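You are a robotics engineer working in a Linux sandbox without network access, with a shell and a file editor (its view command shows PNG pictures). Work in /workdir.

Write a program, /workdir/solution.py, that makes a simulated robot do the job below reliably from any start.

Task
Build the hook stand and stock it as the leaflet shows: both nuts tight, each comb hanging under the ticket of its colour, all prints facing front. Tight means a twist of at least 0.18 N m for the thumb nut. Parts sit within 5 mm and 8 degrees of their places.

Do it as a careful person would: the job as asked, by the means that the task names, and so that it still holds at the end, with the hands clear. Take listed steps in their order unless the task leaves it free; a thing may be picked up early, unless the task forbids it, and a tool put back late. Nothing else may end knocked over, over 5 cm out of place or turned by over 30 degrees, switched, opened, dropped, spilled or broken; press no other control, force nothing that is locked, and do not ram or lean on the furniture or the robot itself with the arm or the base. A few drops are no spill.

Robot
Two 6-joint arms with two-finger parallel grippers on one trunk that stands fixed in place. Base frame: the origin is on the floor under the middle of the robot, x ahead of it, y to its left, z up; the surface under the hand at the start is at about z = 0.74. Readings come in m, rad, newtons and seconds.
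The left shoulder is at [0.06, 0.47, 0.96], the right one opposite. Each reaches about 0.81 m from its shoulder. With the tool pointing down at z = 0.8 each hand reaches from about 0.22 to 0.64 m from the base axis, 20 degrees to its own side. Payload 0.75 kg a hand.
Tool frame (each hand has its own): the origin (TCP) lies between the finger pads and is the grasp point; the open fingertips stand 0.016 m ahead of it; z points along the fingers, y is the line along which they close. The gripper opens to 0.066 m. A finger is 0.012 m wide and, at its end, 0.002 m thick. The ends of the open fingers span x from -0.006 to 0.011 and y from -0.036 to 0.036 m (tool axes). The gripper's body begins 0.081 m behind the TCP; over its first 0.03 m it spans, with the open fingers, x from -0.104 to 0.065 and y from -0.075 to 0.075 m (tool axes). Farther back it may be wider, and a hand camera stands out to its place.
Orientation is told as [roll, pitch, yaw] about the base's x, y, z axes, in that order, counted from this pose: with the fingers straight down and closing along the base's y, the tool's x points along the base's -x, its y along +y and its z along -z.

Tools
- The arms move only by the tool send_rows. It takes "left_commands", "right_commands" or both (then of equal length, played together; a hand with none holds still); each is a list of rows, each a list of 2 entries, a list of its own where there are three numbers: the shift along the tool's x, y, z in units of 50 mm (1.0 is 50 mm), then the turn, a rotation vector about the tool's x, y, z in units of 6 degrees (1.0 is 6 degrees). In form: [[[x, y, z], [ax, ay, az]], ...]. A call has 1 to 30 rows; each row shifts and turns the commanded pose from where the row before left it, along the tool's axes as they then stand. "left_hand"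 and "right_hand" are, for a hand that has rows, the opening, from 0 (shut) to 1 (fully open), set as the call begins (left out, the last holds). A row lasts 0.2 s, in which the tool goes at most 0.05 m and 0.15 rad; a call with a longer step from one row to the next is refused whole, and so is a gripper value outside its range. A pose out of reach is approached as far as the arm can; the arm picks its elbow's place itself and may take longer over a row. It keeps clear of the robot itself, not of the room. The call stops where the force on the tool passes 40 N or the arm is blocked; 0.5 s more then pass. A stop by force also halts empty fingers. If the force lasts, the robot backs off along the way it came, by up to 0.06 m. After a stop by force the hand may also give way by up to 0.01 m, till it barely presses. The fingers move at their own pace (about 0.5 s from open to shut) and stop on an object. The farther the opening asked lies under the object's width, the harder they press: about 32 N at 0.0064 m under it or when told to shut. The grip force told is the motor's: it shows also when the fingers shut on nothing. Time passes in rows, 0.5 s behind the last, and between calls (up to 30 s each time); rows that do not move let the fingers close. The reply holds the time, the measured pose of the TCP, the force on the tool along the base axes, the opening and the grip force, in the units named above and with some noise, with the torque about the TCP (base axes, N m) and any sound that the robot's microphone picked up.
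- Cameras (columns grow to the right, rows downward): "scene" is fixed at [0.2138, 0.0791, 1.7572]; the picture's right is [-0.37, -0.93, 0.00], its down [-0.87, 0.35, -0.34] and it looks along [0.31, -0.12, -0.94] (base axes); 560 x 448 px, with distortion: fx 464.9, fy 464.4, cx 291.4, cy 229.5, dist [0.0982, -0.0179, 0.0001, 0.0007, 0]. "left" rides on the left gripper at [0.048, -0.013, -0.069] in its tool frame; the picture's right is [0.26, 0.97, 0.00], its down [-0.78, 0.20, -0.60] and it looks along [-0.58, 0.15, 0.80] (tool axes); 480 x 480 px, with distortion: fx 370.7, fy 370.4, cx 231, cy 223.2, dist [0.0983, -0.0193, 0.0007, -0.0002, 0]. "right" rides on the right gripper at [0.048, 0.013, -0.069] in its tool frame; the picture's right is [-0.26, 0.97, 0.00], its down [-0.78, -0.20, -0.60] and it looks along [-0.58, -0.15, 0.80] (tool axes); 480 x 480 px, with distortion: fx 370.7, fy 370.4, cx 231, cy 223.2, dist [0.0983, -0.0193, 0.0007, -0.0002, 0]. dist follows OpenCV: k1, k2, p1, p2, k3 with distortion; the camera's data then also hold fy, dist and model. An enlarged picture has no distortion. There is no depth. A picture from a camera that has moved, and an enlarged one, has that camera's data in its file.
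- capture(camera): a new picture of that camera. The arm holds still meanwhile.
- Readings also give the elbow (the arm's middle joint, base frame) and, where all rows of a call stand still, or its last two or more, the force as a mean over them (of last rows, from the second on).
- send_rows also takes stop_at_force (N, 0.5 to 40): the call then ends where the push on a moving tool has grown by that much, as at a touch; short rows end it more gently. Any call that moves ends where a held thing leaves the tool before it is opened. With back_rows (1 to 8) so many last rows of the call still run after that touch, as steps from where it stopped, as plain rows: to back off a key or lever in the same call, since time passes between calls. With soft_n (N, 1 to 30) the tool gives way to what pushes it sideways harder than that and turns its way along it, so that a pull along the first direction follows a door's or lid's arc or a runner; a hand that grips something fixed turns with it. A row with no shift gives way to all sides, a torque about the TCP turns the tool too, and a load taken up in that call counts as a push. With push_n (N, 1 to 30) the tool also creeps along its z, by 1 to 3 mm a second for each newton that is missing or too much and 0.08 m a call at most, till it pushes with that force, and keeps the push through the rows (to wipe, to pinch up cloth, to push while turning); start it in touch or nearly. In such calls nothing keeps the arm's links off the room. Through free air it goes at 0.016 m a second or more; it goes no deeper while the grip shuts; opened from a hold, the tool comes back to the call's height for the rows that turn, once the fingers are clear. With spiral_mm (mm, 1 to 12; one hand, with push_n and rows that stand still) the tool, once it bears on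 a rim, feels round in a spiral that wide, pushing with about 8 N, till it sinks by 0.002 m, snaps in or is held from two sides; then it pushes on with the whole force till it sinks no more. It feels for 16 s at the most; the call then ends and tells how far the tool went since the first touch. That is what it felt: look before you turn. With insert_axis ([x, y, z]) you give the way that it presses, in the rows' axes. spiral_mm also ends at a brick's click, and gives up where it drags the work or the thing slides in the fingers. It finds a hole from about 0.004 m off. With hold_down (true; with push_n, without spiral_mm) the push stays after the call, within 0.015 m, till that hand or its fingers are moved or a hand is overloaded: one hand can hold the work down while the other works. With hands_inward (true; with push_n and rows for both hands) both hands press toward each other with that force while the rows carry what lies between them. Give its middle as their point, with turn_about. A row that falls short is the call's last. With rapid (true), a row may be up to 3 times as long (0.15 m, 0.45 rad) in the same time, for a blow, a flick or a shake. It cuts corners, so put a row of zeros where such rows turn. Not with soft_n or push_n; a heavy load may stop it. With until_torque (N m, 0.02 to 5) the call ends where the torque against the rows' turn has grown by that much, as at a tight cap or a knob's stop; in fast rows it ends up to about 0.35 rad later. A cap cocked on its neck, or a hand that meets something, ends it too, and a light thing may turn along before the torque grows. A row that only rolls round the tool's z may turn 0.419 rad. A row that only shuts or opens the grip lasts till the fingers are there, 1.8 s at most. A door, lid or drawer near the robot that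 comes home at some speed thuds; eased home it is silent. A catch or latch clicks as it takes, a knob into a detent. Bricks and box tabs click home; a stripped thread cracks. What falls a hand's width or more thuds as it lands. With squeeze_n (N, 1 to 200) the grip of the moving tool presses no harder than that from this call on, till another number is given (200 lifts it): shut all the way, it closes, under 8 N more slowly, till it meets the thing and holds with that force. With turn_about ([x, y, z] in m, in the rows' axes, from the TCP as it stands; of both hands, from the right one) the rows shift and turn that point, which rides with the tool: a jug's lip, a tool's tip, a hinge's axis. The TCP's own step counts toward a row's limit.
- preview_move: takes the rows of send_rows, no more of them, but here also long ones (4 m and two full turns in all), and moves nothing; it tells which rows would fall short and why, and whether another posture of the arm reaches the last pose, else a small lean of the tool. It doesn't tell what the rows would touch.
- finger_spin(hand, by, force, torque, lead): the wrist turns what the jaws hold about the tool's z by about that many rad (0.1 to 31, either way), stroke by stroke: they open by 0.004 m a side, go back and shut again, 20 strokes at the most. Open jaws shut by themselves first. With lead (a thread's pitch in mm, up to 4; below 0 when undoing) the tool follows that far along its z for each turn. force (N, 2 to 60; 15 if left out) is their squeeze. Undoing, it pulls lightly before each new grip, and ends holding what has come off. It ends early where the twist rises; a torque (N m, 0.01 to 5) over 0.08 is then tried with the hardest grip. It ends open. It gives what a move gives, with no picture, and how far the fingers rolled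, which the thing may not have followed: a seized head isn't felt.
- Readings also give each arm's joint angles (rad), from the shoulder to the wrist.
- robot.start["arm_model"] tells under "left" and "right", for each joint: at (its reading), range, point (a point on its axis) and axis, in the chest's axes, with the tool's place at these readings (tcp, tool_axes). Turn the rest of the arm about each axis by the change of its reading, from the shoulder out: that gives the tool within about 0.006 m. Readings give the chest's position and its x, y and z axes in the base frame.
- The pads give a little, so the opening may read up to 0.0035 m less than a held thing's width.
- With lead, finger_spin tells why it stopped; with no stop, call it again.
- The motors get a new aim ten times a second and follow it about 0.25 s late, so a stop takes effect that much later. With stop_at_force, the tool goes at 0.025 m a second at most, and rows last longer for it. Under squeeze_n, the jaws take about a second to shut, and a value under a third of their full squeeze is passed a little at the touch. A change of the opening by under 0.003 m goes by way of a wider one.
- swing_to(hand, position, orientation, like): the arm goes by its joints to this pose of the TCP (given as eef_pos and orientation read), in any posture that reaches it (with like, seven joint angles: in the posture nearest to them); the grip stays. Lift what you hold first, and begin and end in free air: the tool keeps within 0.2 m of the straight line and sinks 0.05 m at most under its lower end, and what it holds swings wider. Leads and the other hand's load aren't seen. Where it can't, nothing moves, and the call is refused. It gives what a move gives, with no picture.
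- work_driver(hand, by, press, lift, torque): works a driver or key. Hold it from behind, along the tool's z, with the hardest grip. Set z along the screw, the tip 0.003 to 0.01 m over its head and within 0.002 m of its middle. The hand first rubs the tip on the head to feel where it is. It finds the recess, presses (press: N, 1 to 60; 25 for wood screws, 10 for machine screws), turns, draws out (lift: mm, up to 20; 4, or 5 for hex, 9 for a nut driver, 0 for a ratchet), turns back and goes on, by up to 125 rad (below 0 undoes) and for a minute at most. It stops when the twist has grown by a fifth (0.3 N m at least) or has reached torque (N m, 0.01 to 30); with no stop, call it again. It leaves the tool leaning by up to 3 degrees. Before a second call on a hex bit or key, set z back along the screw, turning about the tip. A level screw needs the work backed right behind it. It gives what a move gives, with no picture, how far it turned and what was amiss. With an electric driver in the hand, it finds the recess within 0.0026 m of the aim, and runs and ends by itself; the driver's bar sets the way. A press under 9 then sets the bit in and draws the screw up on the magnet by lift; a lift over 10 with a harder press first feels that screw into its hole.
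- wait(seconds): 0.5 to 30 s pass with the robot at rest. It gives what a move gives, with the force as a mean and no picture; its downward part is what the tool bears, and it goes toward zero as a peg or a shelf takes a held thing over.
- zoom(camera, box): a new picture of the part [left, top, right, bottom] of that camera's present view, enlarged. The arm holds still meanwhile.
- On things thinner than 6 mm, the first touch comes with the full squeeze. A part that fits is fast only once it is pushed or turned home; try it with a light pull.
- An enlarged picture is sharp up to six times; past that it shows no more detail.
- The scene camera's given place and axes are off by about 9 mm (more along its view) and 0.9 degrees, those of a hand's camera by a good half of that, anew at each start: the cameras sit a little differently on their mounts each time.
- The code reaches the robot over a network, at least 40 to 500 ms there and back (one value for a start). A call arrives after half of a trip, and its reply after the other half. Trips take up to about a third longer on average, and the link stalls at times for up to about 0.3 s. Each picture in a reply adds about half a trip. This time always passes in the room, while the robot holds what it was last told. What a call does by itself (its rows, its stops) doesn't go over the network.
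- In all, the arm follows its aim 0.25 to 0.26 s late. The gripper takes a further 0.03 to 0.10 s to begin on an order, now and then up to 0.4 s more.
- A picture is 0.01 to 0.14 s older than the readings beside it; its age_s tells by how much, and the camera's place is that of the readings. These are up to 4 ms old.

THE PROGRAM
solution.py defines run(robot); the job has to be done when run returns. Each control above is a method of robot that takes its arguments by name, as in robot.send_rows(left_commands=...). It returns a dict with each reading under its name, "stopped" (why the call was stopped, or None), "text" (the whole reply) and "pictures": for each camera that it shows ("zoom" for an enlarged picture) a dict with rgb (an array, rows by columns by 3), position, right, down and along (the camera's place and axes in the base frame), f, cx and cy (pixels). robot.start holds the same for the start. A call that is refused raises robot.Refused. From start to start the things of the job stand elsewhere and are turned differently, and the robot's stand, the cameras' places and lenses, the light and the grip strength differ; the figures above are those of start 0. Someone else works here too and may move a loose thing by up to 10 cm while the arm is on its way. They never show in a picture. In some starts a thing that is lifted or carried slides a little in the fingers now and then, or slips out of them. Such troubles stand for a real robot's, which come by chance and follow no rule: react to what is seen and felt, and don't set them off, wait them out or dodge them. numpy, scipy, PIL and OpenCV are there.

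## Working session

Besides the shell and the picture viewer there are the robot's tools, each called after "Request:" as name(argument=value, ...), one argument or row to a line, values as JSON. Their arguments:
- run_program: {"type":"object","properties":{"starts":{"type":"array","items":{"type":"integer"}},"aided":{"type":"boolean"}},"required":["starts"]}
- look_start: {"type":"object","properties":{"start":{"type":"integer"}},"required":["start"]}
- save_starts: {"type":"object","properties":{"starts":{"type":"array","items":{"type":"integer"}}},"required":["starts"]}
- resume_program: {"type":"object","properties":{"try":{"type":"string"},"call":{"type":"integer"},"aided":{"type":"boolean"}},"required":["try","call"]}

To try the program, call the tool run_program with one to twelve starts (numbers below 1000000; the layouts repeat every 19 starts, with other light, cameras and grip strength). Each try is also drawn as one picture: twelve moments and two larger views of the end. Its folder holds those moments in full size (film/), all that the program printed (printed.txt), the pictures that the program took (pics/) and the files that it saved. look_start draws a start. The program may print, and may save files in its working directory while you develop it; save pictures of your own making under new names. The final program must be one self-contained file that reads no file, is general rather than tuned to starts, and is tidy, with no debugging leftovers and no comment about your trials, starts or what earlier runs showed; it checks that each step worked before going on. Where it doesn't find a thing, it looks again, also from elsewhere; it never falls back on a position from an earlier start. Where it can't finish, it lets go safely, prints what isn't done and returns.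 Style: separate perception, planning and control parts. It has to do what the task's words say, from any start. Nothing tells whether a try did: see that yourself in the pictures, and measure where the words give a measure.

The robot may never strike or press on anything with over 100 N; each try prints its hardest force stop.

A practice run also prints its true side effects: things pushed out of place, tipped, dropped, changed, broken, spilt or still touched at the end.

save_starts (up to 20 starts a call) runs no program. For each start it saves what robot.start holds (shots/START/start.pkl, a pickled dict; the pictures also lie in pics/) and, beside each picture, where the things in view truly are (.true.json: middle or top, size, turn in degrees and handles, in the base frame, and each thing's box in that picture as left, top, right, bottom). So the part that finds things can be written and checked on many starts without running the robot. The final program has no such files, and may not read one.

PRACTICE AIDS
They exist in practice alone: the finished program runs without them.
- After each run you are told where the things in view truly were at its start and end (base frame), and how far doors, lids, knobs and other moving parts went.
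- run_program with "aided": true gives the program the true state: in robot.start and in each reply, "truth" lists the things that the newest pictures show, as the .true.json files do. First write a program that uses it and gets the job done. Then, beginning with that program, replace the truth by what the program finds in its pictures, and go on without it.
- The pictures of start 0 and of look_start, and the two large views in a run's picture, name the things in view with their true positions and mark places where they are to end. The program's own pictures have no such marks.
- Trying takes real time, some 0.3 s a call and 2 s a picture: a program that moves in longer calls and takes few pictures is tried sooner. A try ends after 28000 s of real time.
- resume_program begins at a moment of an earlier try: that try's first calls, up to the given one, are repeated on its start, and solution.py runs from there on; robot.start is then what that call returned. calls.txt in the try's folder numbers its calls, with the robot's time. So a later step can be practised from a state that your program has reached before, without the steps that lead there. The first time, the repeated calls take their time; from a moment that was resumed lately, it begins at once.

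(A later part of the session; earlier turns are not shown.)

```bash
cd /workdir && cat src/e_plan.py
```

```text
# ======================================================================================
# Planning: grasps, routes for the parts, paths for the arms, places to watch from
# ======================================================================================

STANDOFF, LOOK_WIDTH = 45 * MM, 56 * MM

Grasps = namedtuple("Grasps", "poses widths costs")
# A part goes from where it is to a place: the hand's pose on the part, and how wide the jaws open at either end.
Move = namedtuple("Move", "cost part arm grasp width place openings")


def back(distance):
    return pose((0, 0, -distance))


class Blocks:
    """Shapes at their places as six-sided blocks, each with the room that it wants round it."""

    def __init__(self, items):
        self.corners = np.concatenate([apply(T, shape.hulls) for shape, T, _ in items])
        self.normals = np.concatenate([shape.hull_normals @ T[:3, :3].T for shape, T, _ in items])
        self.room = np.concatenate([np.full(len(shape.hulls), room * MM) for shape, _, room in items])
        self.low, self.high = self.corners.min(1), self.corners.max(1)

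    @classmethod
    def of(cls, frames):
        return cls([(frame.shape, frame.world, 0) for frame in frames])

    def clearance(self, other, far=12 * MM):
        """The least gap to other blocks beyond the room wanted, or far if it is more than that."""
        room = self.room[:, None] + other.room
        rough = np.maximum(self.low[:, None] - other.high, other.low - self.high[:, None]).max(2)
        i, j = np.nonzero(rough - room < far)
        if not len(i):
            return far
        own, their = self.normals[i], other.normals[j]
        skew = unit(cross(own[:, :3, None], their[:, None, :3]).reshape(-1, 9, 3) + 1e-9)
        axes = np.concatenate([own, their, skew], 1).transpose(0, 2, 1)
        own, their = self.corners[i] @ axes, other.corners[j] @ axes
        gaps = np.maximum(own.min(1) - their.max(1), their.min(1) - own.max(1)).max(1)
        return min(far, (np.maximum(gaps, rough[i, j]) - room[i, j]).min())


class Planner:
    """Chooses how things are to be done; it moves nothing."""
    RELAY_COST, CONTENT = 2.5, 4.5

    def __init__(self, world, arms, eyes):
        self.world, self.arms, self.eyes = world, arms, eyes
        self.grasp_sets, self.reserved, self.failed = {}, [], []

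    def other(self, arm):
        return self.arms[1 - self.arms.index(arm)]

    def obstacles(self, *without, also=()):
        world = self.world
        things = [thing for thing in world.things() if set(without).isdisjoint(thing.chain())]
        held = [arm.held for arm in self.arms if arm.hand not in also]
        return Blocks.of([thing for thing in things if thing not in held] + world.bounds + list(also))

    @staticmethod
    def gripper(arm, T, width, room=(6.0, 1.5)):
        fingers = [(finger.shape, T @ pose((0, sign * width / 2, 0)), room[1])
                   for finger, sign in zip(arm.fingers, (1, -1))]
        return [(arm.hand.shape, T, room[0])] + fingers

    def body(self, arm, T, width, room=(6.0, 1.5)):
        limbs = arm.links.chain(arm.calibration.true_joints(T))
        root = arm.calibration.mounts()[0]
        return self.gripper(arm, T, width, room) + [(limb.shape, root @ P, 15) for limb, P in zip(arm.limbs, limbs)]

    def grasps(self, part):
        """All poses of a hand on a part in which it touches the part with the fingertips alone."""
        if part.kind not in self.grasp_sets:
            found, blocks = [], Blocks([(part.shape, np.eye(4), 0)])
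            pinch = PINCH * (UP if part.kind == "nut" else 1)
            for site, flip, angle in itertools.product(KINDS[part.kind].sites, (1, -1), range(0, 360, 10)):
                across, along = site.axis * flip, rot(site.axis * angle * DEG) @ unit(site.axis * site.axis[2] - UP)
                rotation = np.column_stack([np.cross(across, along), across, along])
                T, width = pose(np.multiply(site.point, MM) - rotation @ pinch, rotation), site.width * MM
                trials = [(0, width + 2 * MM)] + [(d * MM, width + 10 * MM) for d in (0, 15, 30)]
                if all(Blocks(self.gripper(self.arms[0], T @ back(d), w, (5.0, 0.3))).clearance(blocks, MM) > 0
                       for d, w in trials):
                    found.append((T, width, site.cost))
            self.grasp_sets[part.kind] = Grasps(*map(np.array, zip(*found)))
        return self.grasp_sets[part.kind]

    def misgivings(self, arm, part):
        """For each grasp, its own cost and what the failures of grasps like it add."""
        grasps = self.grasps(part)
        costs = grasps.costs.copy()
        for move in self.failed:
            if move.part is part and move.arm is arm:
                costs += 1.2 * (np.abs(grasps.poses - move.grasp).max((1, 2)) < 0.2)
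        return costs

    def efforts(self, arm, part, place, grasps=None):
        """For each grasp, how awkward it is to hold the part at a place; infinite where the arm cannot."""
        grasps, seat = self.grasps(part).poses if grasps is None else grasps, place.pose()
        hands = seat @ grasps
        strain = arm.strain(np.stack([hands, hands @ back(STANDOFF), place.pose(place.length) @ grasps])).max(0)
        tilt = np.arccos(np.clip(-hands[:, 2, 2], -1, 1))
        lever = apply(seat, part.shape.balance) - hands[:, :3, 3] - hands[:, :3, :3] @ PINCH
        torque = np.abs((cross(lever, UP) * hands[:, :3, 1]).sum(1)) * KINDS[part.kind].weight / (30 * MM)
        allowed = (strain < 1) & (tilt < 1.6)
        if part.kind == "nut" and place.depth:
            allowed &= (grasps[:, 2, 2] < -0.99) & (arm.calibration.true_joints(hands)[:, 5] < 0)
        return np.where(allowed, 2.5 * strain ** 2 + 0.4 * tilt ** 2 + torque, np.inf)

    def room(self, arm, part, place, grasp, width, obstacles, picking):
        """What the nearness of other things costs at one end of a move, and the best opening there."""
        hand = place.pose() @ grasp
        marks = np.union1d(place.marks[1:], [place.length / 2])
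        least = min(Blocks(self.body(arm, place.pose(s) @ grasp, width)).clearance(obstacles) for s in marks)
        if picking:
            looking = Blocks(self.body(arm, hand @ back(STANDOFF), max(LOOK_WIDTH, width + 10 * MM), (10.0, 5.0)))
            least = min(least, looking.clearance(obstacles))
        options = [(np.inf, 0.0)]
        for extra, cost in ((18 * MM, 0.0), (10 * MM, 0.25)) if least > 0 else ():
            opening = min(width + extra, arm.FULL_WIDTH)
            gap = min(least, *(Blocks(self.body(arm, hand @ back(d * MM), opening)).clearance(obstacles)
                               for d in (0, 12, 28, 45)))
            if gap > 0:
                options.append((cost + 1.5 * (1 - gap / (12 * MM)) ** 2, opening))
        return min(options)

    def choices(self, part, source, target):
        """Arms, grasps and turns that can take a part from one place to another, the easiest first."""
        found = []
        for arm in self.arms:
            first = self.efforts(arm, part, source) + self.misgivings(arm, part)
            for turn in part.turns if np.isfinite(first).any() else ():
                place = target.turned(target.seat @ turn)
                costs = first + self.efforts(arm, part, place)
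                found += [(costs[index], arm, index, place) for index in np.nonzero(np.isfinite(costs))[0]]
        return sorted(found, key=lambda choice: choice[0])

    def move(self, part, source, target, obstacles):
        """The best move between two places, or None."""
        grasps, best, picks = self.grasps(part), None, {}
        for cost, arm, index, place in self.choices(part, source, target)[:150]:
            if best and cost > best.cost - 0.3:
                break
            grasp, width = grasps.poses[index], grasps.widths[index]
            if (arm, index) not in picks:
                picks[arm, index] = self.room(arm, part, source, grasp, width, obstacles, True)
            pick_cost, pick_opening = picks[arm, index]
            if cost + pick_cost < (best.cost if best else np.inf):
                place_cost, place_opening = self.room(arm, part, place, grasp, width, obstacles, False)
                if cost + pick_cost + place_cost < (best.cost if best else np.inf):
                    best = Move(cost + pick_cost + place_cost, part, arm, grasp, width, place,
                                (pick_opening, place_opening))
        return best

    def source(self, part, obstacles):
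        """The place that a part must be taken from, or None if it carries something or something lies over it."""
        source = part.place.turned(part.local)
        lifts = np.arange(source.depth + 8 * MM, source.length, 6 * MM)
        free = all(Blocks([(part.shape, source.pose(s), 0)]).clearance(obstacles, MM) > -MM for s in lifts)
        return source if free and not self.world.load(part) else None

    def route(self, part, target):
        """The first move on the best way of a part to a place, by way of another place if need be; or None."""
        obstacles = self.obstacles(part)
        source = self.source(part, obstacles)
        best = source and self.move(part, source, target, obstacles)
        if source and not (best and best.cost < self.CONTENT):
            detour = self.detour(part, source, self.relays(part, target, obstacles), target, obstacles, obstacles)
            if detour and not (best and best.cost < detour.cost):
                return detour
        return best

    def relays(self, part, target, obstacles):
        """The places, other than its target, in which a part can wait."""
        places = [place for place in self.world.vacancies(part.kind) if part.kind != "nut"
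                  and gap_between(place.pose(), target.pose())[0] > 0.01
                  and (place.parent is not self.world.table or part.kind == "hook")]
        return places + (self.spots(part, obstacles) if part.kind not in FLAT else [])

    def unloading(self, move, again):
        """Where a part that is still held after a mishap goes: to its place again, to wait, or just down."""
        part, arm = move.part, move.arm
        obstacles, grasp = self.obstacles(part), inv(part.local)
        holders = [place for place in self.world.vacancies(part.kind) if place.parent is self.world.table]
        for places in ([move.place] * again, self.relays(part, move.place, obstacles), holders, self.spots(part, obstacles)):
            places = [place.turned(place.seat @ turn) for place in places for turn in part.turns]
            efforts = np.array([self.efforts(arm, part, place, grasp[None])[0] for place in places])
            for k in np.argsort(efforts)[:min(30, np.isfinite(efforts).sum())]:
                cost, opening = self.room(arm, part, places[k], grasp, move.width, obstacles, False)
                if cost < np.inf:
                    return move._replace(grasp=grasp, place=places[k], openings=(opening, opening))
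        raise Trouble(f"there is no place to put the {part.name} down")

    def detour(self, part, source, relays, target, obstacles, later):
        """The move to the best of these places from which the part can go on to the target."""
        extra = self.grasps(part).costs
        ends = [{arm: np.min([self.efforts(arm, part, end.turned(end.seat @ turn)) for turn in turns], 0) + extra
                 for arm in self.arms} for end, turns in ((source, part.turns[:1]), (target, part.turns))]
        ranked, best = [], None
        for relay in relays:
            there = {arm: np.min([self.efforts(arm, part, relay.turned(relay.seat @ turn)) for turn in part.turns], 0)
                     for arm in self.arms}
            cost = sum(min((end[arm] + there[arm]).min() for arm in self.arms) for end in ends)
            ranked.append((cost + self.RELAY_COST + (not relay.depth) * KINDS[part.kind].weight, relay))
        for cost, relay in sorted(ranked, key=lambda entry: entry[0])[:25]:
            if cost == np.inf or (best and cost > best.cost - 1.0):
                break
            first = self.move(part, source, relay, obstacles)
            second = first and self.move(part, first.place, target, later)
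            if second and not (best and best.cost < first.cost + second.cost + self.RELAY_COST):
                best = first._replace(cost=first.cost + second.cost + self.RELAY_COST)
        return best

    def spots(self, part, obstacles):
        """Free places on the table and the mats where a part can be set down."""
        world, found = self.world, []
        lies = [T for T in part.lies if tilt_of(T) < (0.01 if part.kind != "hook" else 1.6)]
        lies = lies if part.kind not in FLAT else [np.eye(4)]
        yaws, step = {"bar": ((0, 90), 35), "hook": (range(0, 360, 60), 95)}.get(part.kind, ((0,), 45))
        across = [*range(-5, 470, step), *range(-5 - step, -440, -step), -458, 470]
        for x, y, yaw, lie in itertools.product(range(-136, 130, step), across, yaws, lies):
            T = world.table.world @ at(x, y, 0, yaw) @ lie
            corners = apply(T, part.shape.bounds)
            middle = corners.mean(0)
            corners += unit(corners - middle) * 10 * MM
            grounds = [world.ground(corner) for corner in corners]
            kit = apply(inv(world.table.world), corners) / MM
            if np.ptp(grounds) < MM and kit[:, 0].min() > TABLE_FRONT and kit[:, 1].min() > TABLE_END:
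                T = shifted(T, UP * (grounds[0] - TABLE_HEIGHT))
                blocks = Blocks([(part.shape, shifted(T, UP * 15 * MM), 14)])
                if all(blocks.clearance(others, MM) > 0 for others in [obstacles, *self.reserved]):
                    found.append(Place(world.table, inv(world.table.world) @ T))
        return found

    def stow(self, part, target, built, gone=()):
        """The move to a spot that is not reserved; best to one from which it can go on once these parts are built."""
        obstacles = self.obstacles(part, *gone)
        source, spots = self.source(part, obstacles), self.spots(part, obstacles)
        if not source:
            return None
        best = self.detour(part, source, spots, target, obstacles, self.obstacles(part, self.world.base, *gone, also=built))
        if not best:
            spots.sort(key=lambda spot: min([choice[0] for choice in self.choices(part, source, spot)], default=np.inf))
            best = next(filter(None, (self.move(part, source, spot, obstacles) for spot in spots[:25])), None)
        return best

    def base_goal(self):
        """Where the stand faces the robot with all its places in reach of the hands."""
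        x, y, _ = apply(inv(self.world.table.world), [0.38, 0.0, TABLE_HEIGHT]) / MM
        return self.world.table.world @ at(max(x, TABLE_FRONT + 80), np.clip(y, MATS_Y[1][1] + 186, MATS_Y[0][0] - 186))

    def base_way(self):
        """Poses that lead the base to its goal. A wide turn is made midway between the mats.

        Half a turn goes the way round in which the arm that has farther to reach ends up with the nearer end.
        """
        start, goal = self.world.base.world, self.base_goal()
        yaw, turn = yaw_of(start), wrap(yaw_of(goal) - yaw_of(start))
        stops = [(*start[:2, 3], yaw), (*goal[:2, 3], yaw + turn)]
        if abs(turn) > 25 * DEG:
            x, y, _ = apply(self.world.table.world, np.array([8, (MATS_Y[0][0] + MATS_Y[1][1]) / 2, 0]) * MM)
            if abs(turn) > 160 * DEG and turn * y < 0:
                turn -= np.sign(turn) * 2 * np.pi
            stops[1:] = [(x, y, yaw), (x, y, yaw + turn), (*goal[:2, 3], yaw + turn)]
        way = stops[:1]
        for first, last in zip(stops, stops[1:]):
            change = np.subtract(last, first)
            count = round((np.linalg.norm(change[:2]) + 0.17 * abs(change[2])) / 0.015)
            way += [first + change * (k + 1) / count for k in range(count)]
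        return np.array([pose((x, y, TABLE_HEIGHT), about_z(yaw)) for x, y, yaw in way])

    def coverage(self, arm, way):
        """For each grasp on the base, its cost and how many poses of a way the arm can follow with it."""
        base = self.world.base
        hands = way[:, None] @ self.grasps(base).poses
        strain = np.maximum(arm.strain(hands), arm.strain(hands @ back(STANDOFF)))
        jumps = np.abs(np.diff(arm.calibration.true_joints(hands), axis=0, prepend=np.nan)).max(2) > 0.6
        costs = 0.5 * self.efforts(arm, base, base.place.turned(base.local)) + self.grasps(base).costs
        return costs, np.cumprod((strain < 0.95) & ~jumps, 0).sum(0)

    def tow(self, arm, index, way, obstacles):
        """A hand's part in sliding the base, and the hand's blocks for as long as it has room on the way."""
        base, bodies = self.world.base, []
        grasp, width = self.grasps(base).poses[index], self.grasps(base).widths[index]
        cost, opening = self.room(arm, base, base.place.turned(base.local), grasp, width, obstacles, True)
        for T in way if cost < np.inf else ():
            body = Blocks([item for d in (0, STANDOFF) for item in self.body(arm, T @ grasp @ back(d), opening, (10, 3))])
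            if body.clearance(obstacles, MM) < 0:
                break
            bodies.append(body)
        return Move(cost, base, arm, grasp, width, base.place, (opening, opening)), bodies

    def slide(self, way):
        """The grips that take the heavy base farthest along a way, and the poses that they cover.

        The last grasp of each arm stands for none: one hand alone only draws the base nearer, by its middle.
        """
        obstacles, points = self.obstacles(self.world.base), self.grasps(self.world.base).poses[:, :2, 3]
        (left, left_counts), (right, right_counts) = (self.coverage(arm, way) for arm in self.arms)
        costs = np.full((len(points) + 1,) * 2, np.inf)
        costs[:-1, :-1] = (left[:, None] + right + 1.0 / (np.linalg.norm(points[:, None] - points, axis=2) + 0.01)
                           + np.linalg.norm(points[:, None] + points, axis=2) / 0.12)
        costs[:-1, -1], costs[-1, :-1] = (cost + 16 + np.abs(points[:, 1]) / 0.02 for cost in (left, right))
        counts, tows = np.minimum.outer(np.append(left_counts, 5), np.append(right_counts, 5)), {}
        for _ in range(400):
            scores = np.where(counts >= min(3, len(way)), costs - 0.4 * counts, np.inf)
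            pair = np.unravel_index(scores.argmin(), scores.shape)
            if scores[pair] == np.inf:
                break
            team, count = [(arm, k) for arm, k in zip(self.arms, pair) if k < len(points)], counts[pair]
            for arm, k in set(team) - set(tows):
                line = counts[k] if arm is self.arms[0] else counts[:, k]
                tows[arm, k] = self.tow(arm, k, way[:line.max()], obstacles)
                np.minimum(line, len(tows[arm, k][1]), out=line)
            if counts[pair] == count and len(team) == 2:
                apart = [a.clearance(b, MM) > 0 for a, b in zip(*(tows[member][1] for member in team))]
                counts[pair] = np.cumprod(apart).sum()
            if counts[pair] == count:
                return [tows[member][0] for member in team], way[:count]
        raise Trouble("there is no way to slide the base")

    def posture(self, arm, joints, width):
        """An arm on its way, with what it holds."""
        upper, fore, T = arm.calibration.chain(joints)
        items = self.gripper(arm, T, width, (6.0, 3.0)) + [(limb.shape, P, 15) for limb, P in zip(arm.limbs, (upper, fore))]
        return Blocks(items + ([(arm.held.shape, T @ arm.held.local, 4)] if arm.held else []))

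    def path(self, arm, goal, width):
        """Postures that lead to the goal with straight, free legs between them; or None."""
        obstacles, ends = self.obstacles(also=self.other(arm).body), [arm.joints, goal]
        tight = [min(self.posture(arm, end, width).clearance(obstacles) - MM, 0) for end in ends]
        if tight[1] < -5 * MM:
            return None
        nodes = ends + [via for end in ends for via in self.vias(arm, end)] + [self.parking(arm)]
        marks = [apply(arm.calibration.tool(end), PINCH) for end in ends]

        def free(a, b):
            shift, turn = gap_between(arm.links.tool(a), arm.links.tool(b))
            count = int((shift + 0.17 * turn + 0.1 * np.abs(b - a).max()) / (12 * MM)) + 2
            for share in sorted(np.linspace(0, 1, count), key=lambda share: (share * 7 + 0.5) % 1):
                joints = a + (b - a) * share
                tip = apply(arm.calibration.tool(joints), PINCH)
                need = min(20 * MM, *(least + 0.3 * max(np.linalg.norm(tip - mark) - 15 * MM, 0)
                                      for least, mark in zip(tight, marks)))
                if self.posture(arm, joints, width).clearance(obstacles, 21 * MM) < need:
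                    return False
            return True

        def length(a, b):
            return 0.3 + np.abs((b - a) * [2, 2, 1.5, 0.7, 0.7, 0.7]).max()

        done, queue = set(), [(0.0, 0.0, [0])]
        while queue:
            _, cost, trail = heapq.heappop(queue)
            if trail[-1] in done or (len(trail) > 1 and not free(nodes[trail[-2]], nodes[trail[-1]])):
                continue
            if trail[-1] == 1:
                return [nodes[k] for k in trail[1:]]
            done.add(trail[-1])
            for k in set(range(len(nodes))) - done:
                total = cost + length(nodes[trail[-1]], nodes[k])
                heapq.heappush(queue, (total + (k != 1) * length(nodes[k], goal), total, trail + [k]))
        return None

    @staticmethod
    def vias(arm, joints):
        """Postures above and behind a posture, with the hand turned the same way."""
        T = arm.calibration.tool(joints)
        inward = unit((arm.links.shoulder - T[:3, 3] + T[:3, 2] * arm.links.hand) * [1, 1, 0])
        shifts = [UP * up + inward * pull for up, pull in ((0.04, 0.005), (0.09, 0.02), (0.15, 0.05), (0.24, 0.12))]
        shifts += [-T[:3, 2] * 0.06, [-0.06, 0, 0.02], inward * 0.12 + UP * 0.06]
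        vias = [arm.calibration.joints_for(shifted(T, shift)) for shift in shifts]
        return [via for via in vias if arm.links.strain(via) < 1.3 and np.abs(via - joints).max() < 1.3]

    def parking(self, arm):
        """A folded posture in which the arm hides least of the table from the scene camera."""
        spots = np.array(list(itertools.product(np.arange(0.25, 0.7, 0.04), np.arange(-0.56, 0.57, 0.04), [0.76])))
        camera, options = self.eyes.scene_camera.world, []
        seen = apply(inv(camera), spots)
        for waist in (-0.3, 0.1, 0.5, 0.9, 1.3, 1.7):
            joints = np.array([arm.sign * waist, -0.6, 1.95, 0.0, 1.6, 0.0])
            body = [Frame("", T, None, frame.shape) for frame, T in zip(arm.body, arm.links.chain(joints))]
            hidden = (Caster(camera, body).cast(seen[:, :2] / seen[:, 2:])[0] < 8).sum()
            options.append((hidden + 3 * waist, joints))
        return min(options, key=lambda option: option[0])[1]

    def viewpoints(self, arm, point, distances, heights):
        """Poses of a hand whose camera looks at a point: the easiest one for each place of the camera."""
        found = []
        for distance, height, bearing in itertools.product(distances, heights, range(0, 360, 20)):
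            along = about_z(bearing * DEG) @ about_y(height * DEG) @ X
            right = unit(np.cross(along, UP))
            camera = pose(point - along * distance, np.column_stack([right, np.cross(along, right), along]))
            hands = np.array([camera @ at(yaw=roll) for roll in range(0, 360, 30)]) @ inv(arm.camera.local)
            strain = arm.strain(hands) + 0.1 * np.abs(arm.calibration.true_joints(hands) - arm.joints).max(1)
            found += [[hands[k] for k in np.argsort(strain)[:4] if strain[k] < 0.9]]
        return [hands for hands in found if hands]

    def inspections(self, arm):
        """Poses, well clear of all things, from which a hand's camera sees its own side of the kit in different ways."""
        obstacles, chosen = self.obstacles(also=self.other(arm).body), []
        for x, y in ((0, 290), (110, 280), (60, 120), (0, 210)):
            point = apply(self.world.table.world, np.array([x, arm.sign * y, 20]) * MM)
            hands = [T for group in self.viewpoints(arm, point, (0.27,), (45, 65)) for T in group
                     if Blocks(self.body(arm, T, arm.FULL_WIDTH, (45.0, 45.0))).clearance(obstacles, MM) > 0]
            if hands:
                postures = arm.calibration.true_joints(np.array(hands))
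                known = arm.calibration.true_joints(np.array([arm.hand.world, *chosen]))
                novelty = np.linalg.norm(postures[:, None] - known, axis=2).min(1)
                chosen.append(hands[np.argmin(np.abs(novelty - 1.3) + arm.links.strain(postures))])
        return chosen

    def rounds(self, first):
        """Arms and points of the table to look at in a search, beginning with this point if there is one."""
        points = apply(self.world.table.world, np.array(list(itertools.product((-80, 130), range(-400, 500, 200), [0]))) * MM)
        points = points[np.argsort(points[:, 1], kind="stable")]
        for point in ([] if first is None else [first]) + list(points):
            for arm in self.arms:
                if arm.sign * point[1] > -0.1:
                    yield arm, point

    def overlook(self, arm, point):
        """A pose, well clear of all things, from which a hand's camera looks down at a point; or None."""
        obstacles = self.obstacles(also=self.other(arm).body)
        for height in (75, 55, 38):
            hands = [T for group in self.viewpoints(arm, point, (0.28,), (height,)) for T in group]
            for T in sorted(hands, key=arm.strain):
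                if Blocks(self.body(arm, T, arm.FULL_WIDTH, (35.0, 35.0))).clearance(obstacles, MM) > 0:
                    return T
        return None

    def lookout(self, watcher, part, place, avoid=None):
        """Where the free hand best sees a held part at the mouth of a place; None if it may stay where it is."""
        worker, eyes = self.other(watcher), self.eyes
        hands = [place.pose(s) @ inv(part.local) for s in (0, place.length)]
        hands += [hands[0] @ back(STANDOFF)]
        busy = Blocks([item for T in hands for item in self.body(worker, T, 0.04, (12.0, 12.0))])
        obstacles, tips = self.obstacles(also=worker.body), apply(place.pose(place.depth), part.tips)
        free = {part: eyes.doubt_of(part), worker.hand: doubt(2, 0.3), watcher.hand: doubt(2, 0.3),
                place.parent: eyes.doubt_of(place.parent)}
        subjects = [part, *(thing for thing in place.parent.chain() if thing is not self.world.table)]
        scenery = [thing for thing in eyes.scenery() if thing not in watcher.body]
        fit = Fit([eyes.lenses[worker], *eyes.foreseen(None, tips)], subjects, scenery, free, limit=80)
        known, now = np.eye(24) + 0.3 * fit.foresee(), watcher.hand.local

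        def blur(T):
            watcher.hand.local = T
            fit.views = eyes.foreseen(watcher, tips)
            fit.normal = known + fit.foresee()
            watcher.hand.local = now
            return np.mean([np.linalg.norm(fit.spread(part, place.parent, tip)[:3] * [1, 1, 0.5]) for tip in part.tips])

        def clear(T):
            blocks = Blocks(self.body(watcher, T, watcher.FULL_WIDTH, (22.0, 22.0)))
            return blocks.clearance(obstacles, MM) > 0 and blocks.clearance(busy, MM) > 0

        options = [(0.8 * blur(now), None)] if clear(now) and avoid is None else []
        for hands in self.viewpoints(watcher, tips.mean(0), (0.2, 0.3), (12, 30, 50)):
            T = next(filter(clear, hands), None)
            if T is not None and (avoid is None or gap_between(T, avoid)[0] > 0.06):
                options.append((blur(T), T))
        if not options:
            raise Trouble(f"there is no place from which to watch the {part.name}")
        return min(options, key=lambda option: option[0])[1]
```

```bash
cd /workdir && cat src/f_arm.py
```

```text
# ======================================================================================
# Control: the arms
# ======================================================================================

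class Links:
    """Kinematics of an arm with waist, shoulder, elbow and a wrist whose three axes meet."""

    def __init__(self, model, chest):
        self.used = [i for i, (low, high) in enumerate(model["range"]) if high > low]
        points, axes, angles = (np.array(model[key])[self.used] for key in ("point", "axis", "at"))
        self.signs = np.where([True, False, False, True, False, True], np.sign(axes[0, 2]), 1.0)
        self.limits = np.array(model["range"])[self.used]
        self.shoulder = points[1] + chest
        upper = points[2] - points[1]
        self.upper, self.fore = np.linalg.norm(upper), np.linalg.norm(points[4] - points[2])
        self.hand = np.linalg.norm(model["tcp"] - points[4])
        self.crook = np.arctan2(upper @ about_z(angles[0] * self.signs[0])[:, 0], upper[2]) - angles[1]

    def chain(self, joints):
        """Poses of the upper arm, the forearm and the tool."""
        waist = about_z(joints[0])
        upper, fore = waist @ about_y(joints[1] + self.crook), waist @ about_y(joints[1] + joints[2])
        tool = fore @ about_z(joints[3]) @ about_y(joints[4]) @ about_z(joints[5])
        elbow = self.shoulder + upper[:, 2] * self.upper
        tcp = elbow + fore[:, 2] * self.fore + tool[:, 2] * self.hand
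        return pose(self.shoulder, upper), pose(elbow, fore), pose(tcp, tool)

    def tool(self, joints):
        return self.chain(joints)[2]

    def jacobian(self, joints):
        upper, fore, tool = self.chain(joints)
        axes = np.array([UP, upper[:3, 1], fore[:3, 1], fore[:3, 2], fore[:3, :3] @ about_z(joints[3])[:, 1], tool[:3, 2]])
        levers = [tool[:3, 3] - self.shoulder] * 2 + [tool[:3, 3] - fore[:3, 3]] + [tool[:3, 2] * self.hand] * 3
        return np.hstack([cross(axes, np.array(levers)), axes]).T

    def joints_for(self, T):
        """The postures with the elbow up and the wrist bent down; the arm is straight if a pose is too far."""
        x, y, z = np.moveaxis(T[..., :3, 3] - T[..., :3, 2] * self.hand - self.shoulder, -1, 0)
        cosine = (x * x + y * y + z * z - self.upper ** 2 - self.fore ** 2) / (2 * self.upper * self.fore)
        waist, bend = np.arctan2(y, x), np.arccos(np.clip(cosine, -1, 1))
        lean = (np.arctan2(np.hypot(x, y), z)
                - np.arctan2(self.fore * np.sin(bend), self.upper + self.fore * np.cos(bend)))
        cw, sw, cp, sp = (f(angle)[..., None] for angle in (waist, lean + bend) for f in (np.cos, np.sin))
        outward, sideways = cw * T[..., 0, :3] + sw * T[..., 1, :3], cw * T[..., 1, :3] - sw * T[..., 0, :3]
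        across, along = cp * outward - sp * T[..., 2, :3], sp * outward + cp * T[..., 2, :3]
        return np.stack([waist, lean - self.crook, bend + self.crook, np.arctan2(sideways[..., 2], across[..., 2]),
                         np.arccos(np.clip(along[..., 2], -1, 1)), np.arctan2(along[..., 1], -along[..., 0])], -1)

    def strain(self, joints):
        """0 for an easy posture, 1 where the arm is as stretched or a joint as far turned as may be used."""
        margins = np.minimum(joints - self.limits[:, 0], self.limits[:, 1] - joints).min(-1)
        return np.max([(1.0 - joints[..., 2] + self.crook) / 0.6, (0.6 - joints[..., 4]) / 0.35,
                       (0.4 - margins) / 0.3, (np.abs(joints[..., 3]) - 1.3) / 0.8, 0 * margins], 0)


class Calibration:
    """Where the tool truly is for a reading: joint offsets, sag and the arm's place, learnt from pictures."""
    NOISE = doubt(0.8, 0.15).sizes

    def __init__(self, links):
        self.links = links
        self.values = np.zeros(19)
        root = doubt((12, 12, 3), (0.3, 0.3, 0.7)).sizes
        self.covariance = np.diag(np.concatenate([[0.025] * 6, [0.02] * 4, root, [0.4 * DEG] * 3]) ** 2)
        self.last, self.rest = np.full(6, 9.0), np.zeros(6)

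    def loads(self, joints):
        """What the offsets and the weight of the outer arm add to each joint, for each of their values."""
        drop = self.links.jacobian(joints)[2]
        return np.hstack([np.eye(6), np.diag(-drop / [1, 0.5, 0.3, 0.2, 0.2, 1])[:, 1:5]])

    def offsets(self, joints):
        nearness = np.exp(-np.sum((joints - self.last) ** 2) / 0.3)
        return self.loads(joints) @ self.values[:10] + self.rest * nearness

    def mounts(self):
        shoulder = pose(self.links.shoulder)
        return twisted(shoulder, self.values[10:16]) @ inv(shoulder), pose(rotation=rot(self.values[16:]))

    def chain(self, joints):
        (root, tip), (upper, fore, tool) = self.mounts(), self.links.chain(joints + self.offsets(joints))
        return root @ upper, root @ fore, root @ tool @ tip

    def tool(self, joints):
        return self.chain(joints)[2]

    def true_joints(self, T):
        root, tip = self.mounts()
        return self.links.joints_for(inv(root) @ T @ inv(tip))

    def joints_for(self, T):
        """What the joints read when the tool is truly at this pose."""
        joints = true = self.true_joints(T)
        for _ in range(2):
            joints = true - self.offsets(joints)
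        return joints

    def effects(self, joints):
        T, root = self.tool(joints), np.eye(6)
        root[:3, 3:] = cross(np.eye(3), T[:3, 3] - self.links.shoulder).T
        return np.hstack([self.links.jacobian(joints) @ self.loads(joints), root, np.eye(6)[:, 3:] @ T[:3, :3]])

    def uncertainty(self, joints):
        """The doubt of the tool's place at a posture."""
        effects = np.kron(np.eye(2), self.tool(joints)[:3, :3].T) @ self.effects(joints)
        return Doubt(np.sqrt(np.diag(effects @ self.covariance @ effects.T) + 2 * self.NOISE ** 2), np.eye(4))

    def learn(self, joints, seen, trusted):
        """Takes in the tool's place as seen; only a well seen place in a new posture teaches the whole model."""
        self.rest = np.zeros(6)
        if trusted and np.abs(joints - self.last).max() > 0.08:
            effects = self.effects(joints)
            gain = self.covariance @ effects.T @ np.linalg.inv(
                effects @ self.covariance @ effects.T + np.diag(self.NOISE ** 2))
            self.values += gain @ twist_between(self.tool(joints), seen)
            self.covariance -= gain @ effects @ self.covariance
        self.last = joints.copy()
        self.rest = wrap(self.true_joints(seen) - joints - self.offsets(joints))


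class Arm:
    """One arm with its gripper and camera. Its frames tell where they truly are.

    The joints stop short of their command by their friction. So the command carries a lead in the direction in
    which each joint last turned, and the lag that was left after the last move. While its fingers are at a part,
    opening is how far they may open there; dock is the place that a held part is going into or out of.
    """
    SLACK = np.array([2.0, 15, 4, 2, 2, 2]) * 1e-3
    FULL_WIDTH = 0.066
    STILL = [[0.0, 0.0, 0.0], [0.0, 0.0, 0.0]]
    misses = []

    def __init__(self, robot, side):
        self.robot, self.side, self.sign = robot, side, 1 if side == "left" else -1
        self.links = Links(robot.start["arm_model"][side], np.array(robot.start["chest position"]))
        self.calibration = Calibration(self.links)
        self.hand = Frame(f"{side} hand", np.eye(4), None, SHAPES[f"{side} hand"])
        self.fingers = [Frame(name, np.eye(4), self.hand, SHAPES[name]) for name in ("first finger", "second finger")]
        self.limbs = [Frame(name, np.eye(4), None, SHAPES[name]) for name in ("upper arm", "forearm")]
        self.joints = self.width = self.reply = self.held = self.dock = self.opening = None
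        self.read(robot.start)
        self.command, self.lead, self.lag = self.joints.copy(), np.zeros(6), np.zeros(6)
        self.told_mount = inv(self.links.tool(self.joints)) @ camera_pose(robot.start["pictures"][side])
        self.camera = Frame(f"{side} camera", self.told_mount, self.hand)

    @property
    def body(self):
        return self.limbs + [self.hand] + self.fingers

    def strain(self, T):
        return self.links.strain(self.calibration.true_joints(T))

    def read(self, reply):
        """Takes the joint angles from a reply, made finer by the tool's pose that it tells."""
        roll, pitch, yaw = reply[f"{self.side}_orientation"]
        told = pose(reply[f"{self.side}_eef_pos"], about_z(yaw) @ about_y(pitch) @ rot([roll, 0, 0]) @ about_y(np.pi))
        self.width, self.reply = reply[f"{self.side}_width"], reply
        self.match(np.array(reply[f"{self.side}_joint angles"])[self.links.used] * self.links.signs, told, 8.0)

    def read_picture(self, picture):
        """Joints creep while they wait; a picture tells where they have got to."""
        self.match(self.joints, camera_pose(picture) @ inv(self.told_mount), 2.0)

    def match(self, joints, told, weight):
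        weights = np.repeat([weight, 1.0], 3)
        jacobian = self.links.jacobian(joints) * weights[:, None]
        error = twist_between(self.links.tool(joints), told) * weights
        self.joints = joints + np.linalg.solve(jacobian.T @ jacobian + 0.003 * weight * np.eye(6), jacobian.T @ error)
        self.place_frames()

    def place_frames(self):
        self.limbs[0].local, self.limbs[1].local, self.hand.local = self.calibration.chain(self.joints)
        for finger, sign in zip(self.fingers, (1, -1)):
            finger.local = pose((0, sign * self.width / 2, 0))

    def rows_to(self, aim, pace=1.0):
        """Rows that take the motors' command straight to these joint angles."""
        poses = [self.links.tool(joints) for joints in np.linspace(self.command, aim, 9)]
        shift, turn = np.max([gap_between(a, b) for a, b in zip(poses, poses[1:])], 0) * 8
        count = int(max(shift / 0.044, turn / 0.135) / pace) + 1
        poses = [self.links.tool(joints) for joints in np.linspace(self.command, aim, count + 1)]
        self.command = np.array(aim)
        steps = [inv(a) @ b for a, b in zip(poses, poses[1:])]
        return [[(step[:3, 3] / 0.05).tolist(), (rotvec(step[:3, :3]) / (6 * DEG)).tolist()] for step in steps]

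    def send(self, rows, width=None, **options):
        if width is not None:
            options[f"{self.side}_hand"] = float(np.clip(width / self.FULL_WIDTH, 0, 1))
        for first in range(0, len(rows), 30):
            self.read(self.robot.send_rows(**{f"{self.side}_commands": rows[first:first + 30]}, **options))
            if self.reply["stopped"]:
                self.forget_command()
                raise Trouble(f"the {self.side} arm was stopped: {self.reply['stopped']}")
        self.lag = self.command - self.joints - self.lead

    def forget_command(self):
        self.command, self.lead, self.lag = self.joints.copy(), np.zeros(6), np.zeros(6)

    def set_width(self, width, **options):
        lag = self.lag
        self.send([self.STILL], width, **options)
        self.lag = lag

    def shut(self, squeeze=200):
        self.set_width(0.0, squeeze_n=squeeze)

    def roll(self, goal, step=0.41, **options):
        """Turns the last joint alone to this angle; tells whether a rise in the torque ended that early."""
        angle = goal - self.command[5]
        count = int(abs(angle) / step) + 1
        rows = [[[0.0, 0.0, 0.0], [0.0, 0.0, angle / count / (6 * DEG)]]] * count
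        self.command[5] = goal
        try:
            self.send(rows, **options)
        except Trouble:
            if "torque" not in self.reply["stopped"]:
                raise
        return bool(self.reply["stopped"])

    def lead_for(self, change):
        """Joints that turn back must first take up the slack of their friction; gives what that adds."""
        before, self.lead = self.lead, np.where(np.abs(change) > 5e-4, np.sign(change) * self.SLACK, self.lead)
        return self.lead - before

    def rows_along(self, path, pace):
        rows, last, lag = [], self.joints, self.lag
        for joints in path:
            if np.abs(self.lead_for(joints - last)).max() > 0.01 and np.abs(joints - last).max() > 0.01:
                rows += self.rows_to(last + lag + self.lead)
            lag = lag * np.exp(-np.sum((joints - last) ** 2))
            rows += self.rows_to(joints + lag + self.lead, pace)
            last = joints
        return rows

    def follow(self, path, pace=1.0, width=None):
        """Goes through these postures."""
        rows = self.rows_along(path, pace)
        self.send(rows + [self.STILL] * (len(rows) > 4), width)

    def line(self, *poses):
        """Postures along straight lines from the hand's place through these poses."""
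        path, last = [], self.hand.world
        for T in poses:
            twist = twist_between(last, T)
            count = int(max(np.linalg.norm(twist[:3]) / 0.02, np.linalg.norm(twist[3:]) / 0.1)) + 1
            path += [self.calibration.joints_for(twisted(last, twist * k / count)) for k in range(1, count + 1)]
            last = T
        path = np.array(path)
        if self.links.strain(path).max() > 1.5 or np.abs(np.diff([self.joints, *path], axis=0)).max() > 0.8:
            raise Trouble(f"the {self.side} arm cannot go straight there")
        return path

    def step_to(self, T, point=PINCH, lean=0.5 * DEG):
        """A short move that puts a point of the hand right and leaves a slight lean as it is."""
        now = self.hand.world
        turn = twist_between(now, T)[3:]
        rotation = rot(turn * (np.linalg.norm(turn) > lean)) @ now[:3, :3]
        lag = self.lag
        self.follow(self.line(pose(apply(T, point) - rotation @ point, rotation)), 0.5)
        miss = np.linalg.norm(apply(self.hand.world, point) - apply(T, point))
        self.misses = self.misses + [lag] if miss > 5 * MM else []
        if len(self.misses) > 1 or miss > 12 * MM:
            self.ease(self.misses[0])
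            raise Trouble(f"something is in the way of the {self.side} hand")

    def ease(self, lag):
        """Takes back the push that has built up since the command had this lag."""
        self.send(self.rows_to(self.joints + self.lead + lag))
        self.misses = []


def steer(aims):
    """Sends each arm's command toward its pose in one call; what the arms fall short by is left as a pull."""
    rows = {}
    for arm, T in aims.items():
        joints = arm.calibration.joints_for(T)
        arm.lead_for(joints - (arm.command - arm.lead - arm.lag))
        rows[arm] = arm.rows_to(joints + arm.lead + arm.lag, 0.15)
    count = max(map(len, rows.values()))
    reply = arm.robot.send_rows(**{f"{arm.side}_commands": own + [arm.STILL] * (count - len(own))
                                   for arm, own in rows.items()})
    for arm in aims:
        arm.read(reply)
        if reply["stopped"]:
            arm.forget_command()
    return not reply["stopped"]
```

```bash
cd /workdir && cat src/g_skills.py
```

```text
# ======================================================================================
# Control: taking parts and putting them in
# ======================================================================================

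class Hands:
    """Carries out the planner's moves, looking before and after each touch."""
    STROKE, TWIST = 2.7, 0.28

    def __init__(self, world, arms, eyes, planner):
        self.world, self.arms, self.eyes, self.planner = world, arms, eyes, planner

    def go(self, arm, goal, width=None):
        """Takes an arm to a posture; the other arm makes way if it has to."""
        widest, other = max(arm.width, width or 0), self.planner.other(arm)
        path = self.planner.path(arm, goal, widest)
        if path is None and not other.held:
            for joints in self.planner.path(other, self.planner.parking(other), other.width) or ():
                other.follow([joints])
            path = self.planner.path(arm, goal, widest)
        if path is None:
            raise Trouble(f"there is no free way for the {arm.side} arm")
        for joints in path:
            arm.follow([joints], 0.7 if arm.held else 1.0, width)

    def travel(self, arm, T, width=None):
        self.go(arm, arm.calibration.joints_for(T), width)

    def park(self, *arms):
        for arm in arms or self.arms:
            if np.abs(arm.joints - self.planner.parking(arm)).max() > 0.1:
                self.go(arm, self.planner.parking(arm))

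    def approach(self, arm, part, grasp, opening):
        """Brings the open fingers round a part."""
        planned = part.world
        self.travel(arm, planned @ grasp @ back(STANDOFF), max(LOOK_WIDTH, opening))
        for distances in ((STANDOFF, 24 * MM, 14 * MM), (8 * MM, 3 * MM, 0.0)):
            views = [self.eyes.capture(arm)]
            if not part.place.depth:
                views += self.eyes.zooms(None, [apply(part.world @ grasp, PINCH)], 0.2)
            if not self.eyes.sight(views, part):
                if distances[0] == STANDOFF:
                    raise Missing(part)
                continue
            shift, turn = gap_between(planned @ grasp, part.world @ grasp)
            if shift > 10 * MM or turn > 12 * DEG:
                raise Moved(f"the {part.name} lies otherwise than thought")
            arm.opening = opening
            for distance in distances:
                if distance == STANDOFF:
                    arm.follow(arm.line(part.world @ grasp @ back(STANDOFF - 8 * MM)), 0.5, opening)
                else:
                    arm.step_to(part.world @ grasp @ back(distance))
        for _ in range(2):
            if np.linalg.norm(apply(arm.hand.world, PINCH) - apply(part.world @ grasp, PINCH)) > 1.8 * MM:
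                arm.step_to(part.world @ grasp)

    def grip(self, move):
        arm, part = move.arm, move.part
        self.approach(arm, part, move.grasp, move.openings[0])
        arm.shut()
        if not self.has_hold(move) or arm.width > move.width + 3.5 * MM:
            raise Trouble(f"the fingers did not close on the {part.name} as they should")

    @staticmethod
    def has_hold(move):
        return move.arm.width > max(move.width - 5 * MM, 0.6 * MM)

    def slide(self, moves, way):
        """Draws the base through these poses; the hands aim ahead of it by as much as it takes to move it."""
        base = self.world.base
        for move in moves:
            self.grip(move)
        holds = {move.arm: inv(base.world) @ move.arm.hand.world for move in moves}
        ahead, limit = np.zeros(6), doubt((35, 35, 0), (0, 0, 10)).sizes
        for T in [*way[1:], *[way[-1]] * 4]:
            free = steer({arm: twisted(T, ahead) @ hold for arm, hold in holds.items()})
            self.world.lay(base, self.held_base(holds))
            error = twist_between(base.world, T)
            if not free or np.linalg.norm(error[:3]) > 35 * MM or self.near(base.world, way[-1], 0.4):
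                break
            ahead = np.clip(ahead + 0.6 * error, -limit, limit)
        steer({arm: arm.hand.world for arm in holds})
        for move in moves:
            self.withdraw(move.arm)

    @staticmethod
    def near(T, goal, scale=1.0):
        shift, turn = gap_between(T, goal)
        return shift < 12 * MM * scale and turn < 3 * DEG * scale

    @staticmethod
    def held_base(holds):
        """The level pose of the base that agrees best with the hands that hold it."""
        own = np.array([hold[:3, 3] + side * Y for hold in holds.values() for side in (-0.01, 0.01)])
        seen = np.array([apply(arm.hand.world @ inv(hold), points)
                         for (arm, hold), points in zip(holds.items(), own.reshape(-1, 2, 3))]).reshape(-1, 3)
        own, seen = (points[:, :2] @ [1, 1j] for points in (own, seen))
        turn = np.angle(np.vdot(own - own.mean(), seen - seen.mean()))
        origin = seen.mean() - own.mean() * np.exp(1j * turn)
        return pose((origin.real, origin.imag, TABLE_HEIGHT), about_z(turn))

    def pick(self, move):
        arm, part = move.arm, move.part
        self.grip(move)
        arm.dock = part.place.turned(part.local)
        self.take_hold(arm, part, move.grasp)
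        self.undock(arm)

    def undock(self, arm):
        """Draws a held part out along the way of its place; off a wire it goes in short steps."""
        part, place, hand = arm.held, arm.dock, arm.hand.world
        now = max(place.progress(part), 0)
        if place.play > 1:
            self.glide(arm, part, place, [*np.arange(now + 3.4 * MM, place.depth + 8 * MM, 8 * MM), place.length])
        else:
            lifts = [shifted(hand, place.offset(s) - place.offset(now)) for s in place.marks[place.marks > now]]
            arm.follow(arm.line(*lifts), 0.25)
        arm.dock = arm.opening = None

    @staticmethod
    def take_hold(arm, part, grasp):
        """Notes that a part is held: the pads have centred it and turned it square to themselves."""
        part.attach(arm.hand)
        part.place, part.seated, arm.held = None, False, part
        error = twist_between(pose(PINCH), part.local @ grasp @ pose(PINCH)) * [1, 0, 1, 0, 1, 0]
        part.local = twisted(pose(PINCH), error) @ inv(grasp @ pose(PINCH))

    @staticmethod
    def withdraw(arm):
        opening, arm.opening = arm.opening, None
        arm.set_width(opening)
        arm.follow(arm.line(arm.hand.world @ back(STANDOFF)), 0.35)

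    def watch(self, arm, part, place, wide):
        """Measures a held part against a place with all three cameras."""
        eyes, watcher = self.eyes, self.planner.other(arm)
        tips = (apply(part.world, part.tips) + apply(place.pose(place.depth), part.tips)) / 2
        views = eyes.zooms(None, tips, eyes.FIELD) + eyes.zooms(watcher, tips, eyes.FIELD)
        views += [eyes.capture(watcher)] if wide else []
        views += [eyes.capture(arm)]
        if not eyes.sight(views, part, [place.parent] * (place.parent is not self.world.table)):
            raise Missing(part)

    @staticmethod
    def offsets(part, place):
        """How far each tip of a held part lies beside the way."""
        return apply(part.world, part.tips) - apply(place.pose(place.progress(part)), part.tips)

    def glide(self, arm, part, place, distances):
        """Steps along the way; a small error is only partly taken out, lest the sticky joints hunt."""
        point = apply(part.local, part.tips.mean(0))
        lean = min(0.5 * DEG, 0.5 * MM / (np.ptp(part.tips, axis=0).max() / 2 + 1e-6))
        for distance in distances:
            error = self.offsets(part, place).mean(0)
            aim = shifted(place.pose(distance), 0.3 * error * (np.linalg.norm(error) < 1.5 * MM))
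            arm.step_to(aim @ inv(part.local), point, lean)

    def line_up(self, arm, part, place):
        """Brings a held part to just before the mouth of a place."""
        for attempt in range(4):
            steps = place.depth + np.array([30, 20, 13, 8.5, 5.5, 3.5]) * MM
            self.glide(arm, part, place, steps[steps < place.progress(part) - MM])
            if not attempt:
                self.watch(arm, part, place, False)
            for _ in range(3):
                error, distance = np.linalg.norm(self.offsets(part, place), axis=1).max(), place.progress(part)
                if error < (0.8 + 0.25 * attempt) * MM * place.play:
                    return
                if distance > place.depth + 0.8 * MM:
                    self.glide(arm, part, place, [max(distance - MM, place.depth + 0.3 * MM)])
            self.glide(arm, part, place, [place.depth + 14 * MM])
        raise Trouble(f"the {part.name} could not be lined up")

    def push_home(self, arm, part, place):
        """Goes on along the way till the part is home or stuck, and eases off; gives the distance that is left."""
        stalls, lag = 0, arm.lag
        for _ in range(30):
            before = place.progress(part)
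            inside = place.depth - before
            step = 3 * MM if inside < 5 * MM or stalls else np.clip(before - MM, 3 * MM, 9 * MM)
            if place.play > 1:
                self.glide(arm, part, place, [max(before - step, 1.8 * MM)])
            elif inside < 1.5 * MM:
                self.glide(arm, part, place, [before - step])
            else:
                arm.step_to(shifted(arm.hand.world, place.offset(before - step) - place.offset(before)))
            after = place.progress(part)
            if place.play > 1 and after < 4 * MM and np.linalg.norm(self.offsets(part, place)) < 1.5 * MM:
                return 0.0
            stalls = stalls + 1 if before - after < 0.35 * step else 0
            lag = lag if stalls else arm.lag
            if stalls >= (1 if after < 1.5 * MM else 3) or after < -1.5 * MM:
                break
        if stalls:
            arm.ease(lag)
        return place.progress(part)

    def insert(self, arm, part, place):
        watcher, tried = self.planner.other(arm), None
        enough = place.depth - 2 * MM if part.kind == "nut" else 3 * MM * max(place.play - 0.5, 1)
        for attempt in range(4):
            if attempt % 2 == 0:
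                lookout = self.planner.lookout(watcher, part, place, tried)
                if lookout is not None:
                    self.travel(watcher, lookout, watcher.FULL_WIDTH)
                tried = watcher.hand.world
            self.watch(arm, part, place, True)
            self.line_up(arm, part, place)
            if self.push_home(arm, part, place) < enough:
                return
            self.watch(arm, part, place, False)
            if place.progress(part) < enough:
                return
            self.glide(arm, part, place, np.arange(place.progress(part), place.depth + 14 * MM, 7 * MM)[1:])
        raise Trouble(f"the {part.name} does not go in")

    def set_down(self, arm, part, place):
        views = [self.eyes.capture(arm)] + self.eyes.zooms(None, [part.world[:3, 3]], 3 * part.shape.radius)
        if not self.eyes.sight(views, part):
            raise Missing(part)
        self.glide(arm, part, place, [12 * MM, 6 * MM])
        self.push_home(arm, part, place)

    def start_thread(self, arm, nut, place):
        self.park(self.planner.other(arm))
        arm.roll(self.STROKE, 0.25, until_torque=0.15)
        self.world.put(nut, place, place.pose(place.progress(nut)))
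        arm.held = arm.dock = None

    def regrip(self, move, angle, squeeze):
        """Opens the fingers round a nut, turns the wrist back to an angle and shuts them on the stud's axis."""
        arm, nut = move.arm, move.part
        arm.set_width(arm.opening)
        arm.roll(angle)
        aim = nut.world @ at(yaw=wrap(yaw_of(arm.hand.world @ inv(move.grasp)) - yaw_of(nut.world)) / DEG) @ move.grasp
        for _ in range(2):
            if np.linalg.norm((aim - arm.hand.world)[:3, 3] * [1, 1, 0.6]) > 1.8 * MM:
                arm.step_to(aim, PINCH * UP, 1.5 * DEG)
        arm.shut(squeeze)
        if arm.width < move.width - 6 * MM:
            raise Missing(nut)

    def tighten(self, move):
        """Spins a nut down with light, long strokes of the wrist, and pulls it tight with a slow one."""
        arm, nut = move.arm, move.part
        for _ in range(14):
            self.regrip(move, -self.STROKE, 12)
            seated = arm.roll(self.STROKE, 0.3, until_torque=0.1)
            drop = PITCH * MM * (arm.joints[5] + self.STROKE) / (2 * np.pi)
            nut.world = nut.place.pose(max(nut.place.progress(nut) - drop, MM))
            if seated:
                self.regrip(move, np.clip(arm.joints[5], -2.0, 1.2), 200)
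                if arm.roll(arm.command[5] + 1.1, 0.04, until_torque=self.TWIST):
                    nut.tight = True
                    return
        raise Trouble("the nut does not get tight")

    def release(self, arm):
        """Lets a held part go in the place where it is docked."""
        part, place = arm.held, arm.dock
        if place.depth:
            self.world.put(part, place)
        else:
            self.world.lay(part, shifted(place.pose(), self.offsets(part, place).mean(0)))
        arm.held = arm.dock = None

    def check(self, arm, part):
        """Draws back from a part that was let go and looks at how it sits."""
        self.withdraw(arm)
        eyes, points = self.eyes, apply(part.world, np.vstack([part.shape.middle, part.tips]))
        views = eyes.zooms(None, points, eyes.FIELD) + [eyes.capture(arm)]
        views += eyes.zooms(self.planner.other(arm), points, eyes.FIELD) if part.place.depth else []
        if not eyes.sight(views, part):
            raise Missing(part)
        part.seated = part.place.holds(part)

    def deliver(self, move):
        arm, part, place = move.arm, move.part, move.place
        self.travel(arm, place.pose(place.length) @ inv(part.local))
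        arm.dock, arm.opening = place, move.openings[1]
        if not place.depth:
            self.set_down(arm, part, place)
        else:
            self.insert(arm, part, place)
        if part.kind == "nut" and place.depth:
            self.start_thread(arm, part, place)
            self.tighten(move)
        else:
            self.release(arm)
        self.check(arm, part)

    def carry(self, move):
        """Takes a part to a place. A nut that is on its stud already is eased by a stroke and screwed down again."""
        arm, part = move.arm, move.part
        if part.kind == "nut" and part.place.depth:
            self.approach(arm, part, move.grasp, move.openings[0])
            self.regrip(move, self.STROKE, 200)
            arm.roll(-self.STROKE, 0.15)
            self.tighten(move)
            self.check(arm, part)
        else:
            self.pick(move)
            self.deliver(move)

    def disengage(self, move):
        """After a mishap, gets the hands clear of the places; a part that is caught in one is left there."""
        for arm in self.arms:
            part = arm.held
            if part and not self.has_hold(move):
                self.world.lose(part)
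                arm.held = arm.dock = None
                arm.opening = None if arm.opening is None else arm.width
            elif part and arm.dock and arm.dock.progress(part) < max(arm.dock.depth - 3 * MM, 3 * MM):
                self.release(arm)
                self.check(arm, part)
            elif part and arm.dock:
                self.undock(arm)
            if not arm.held and arm.opening:
                self.withdraw(arm)
```

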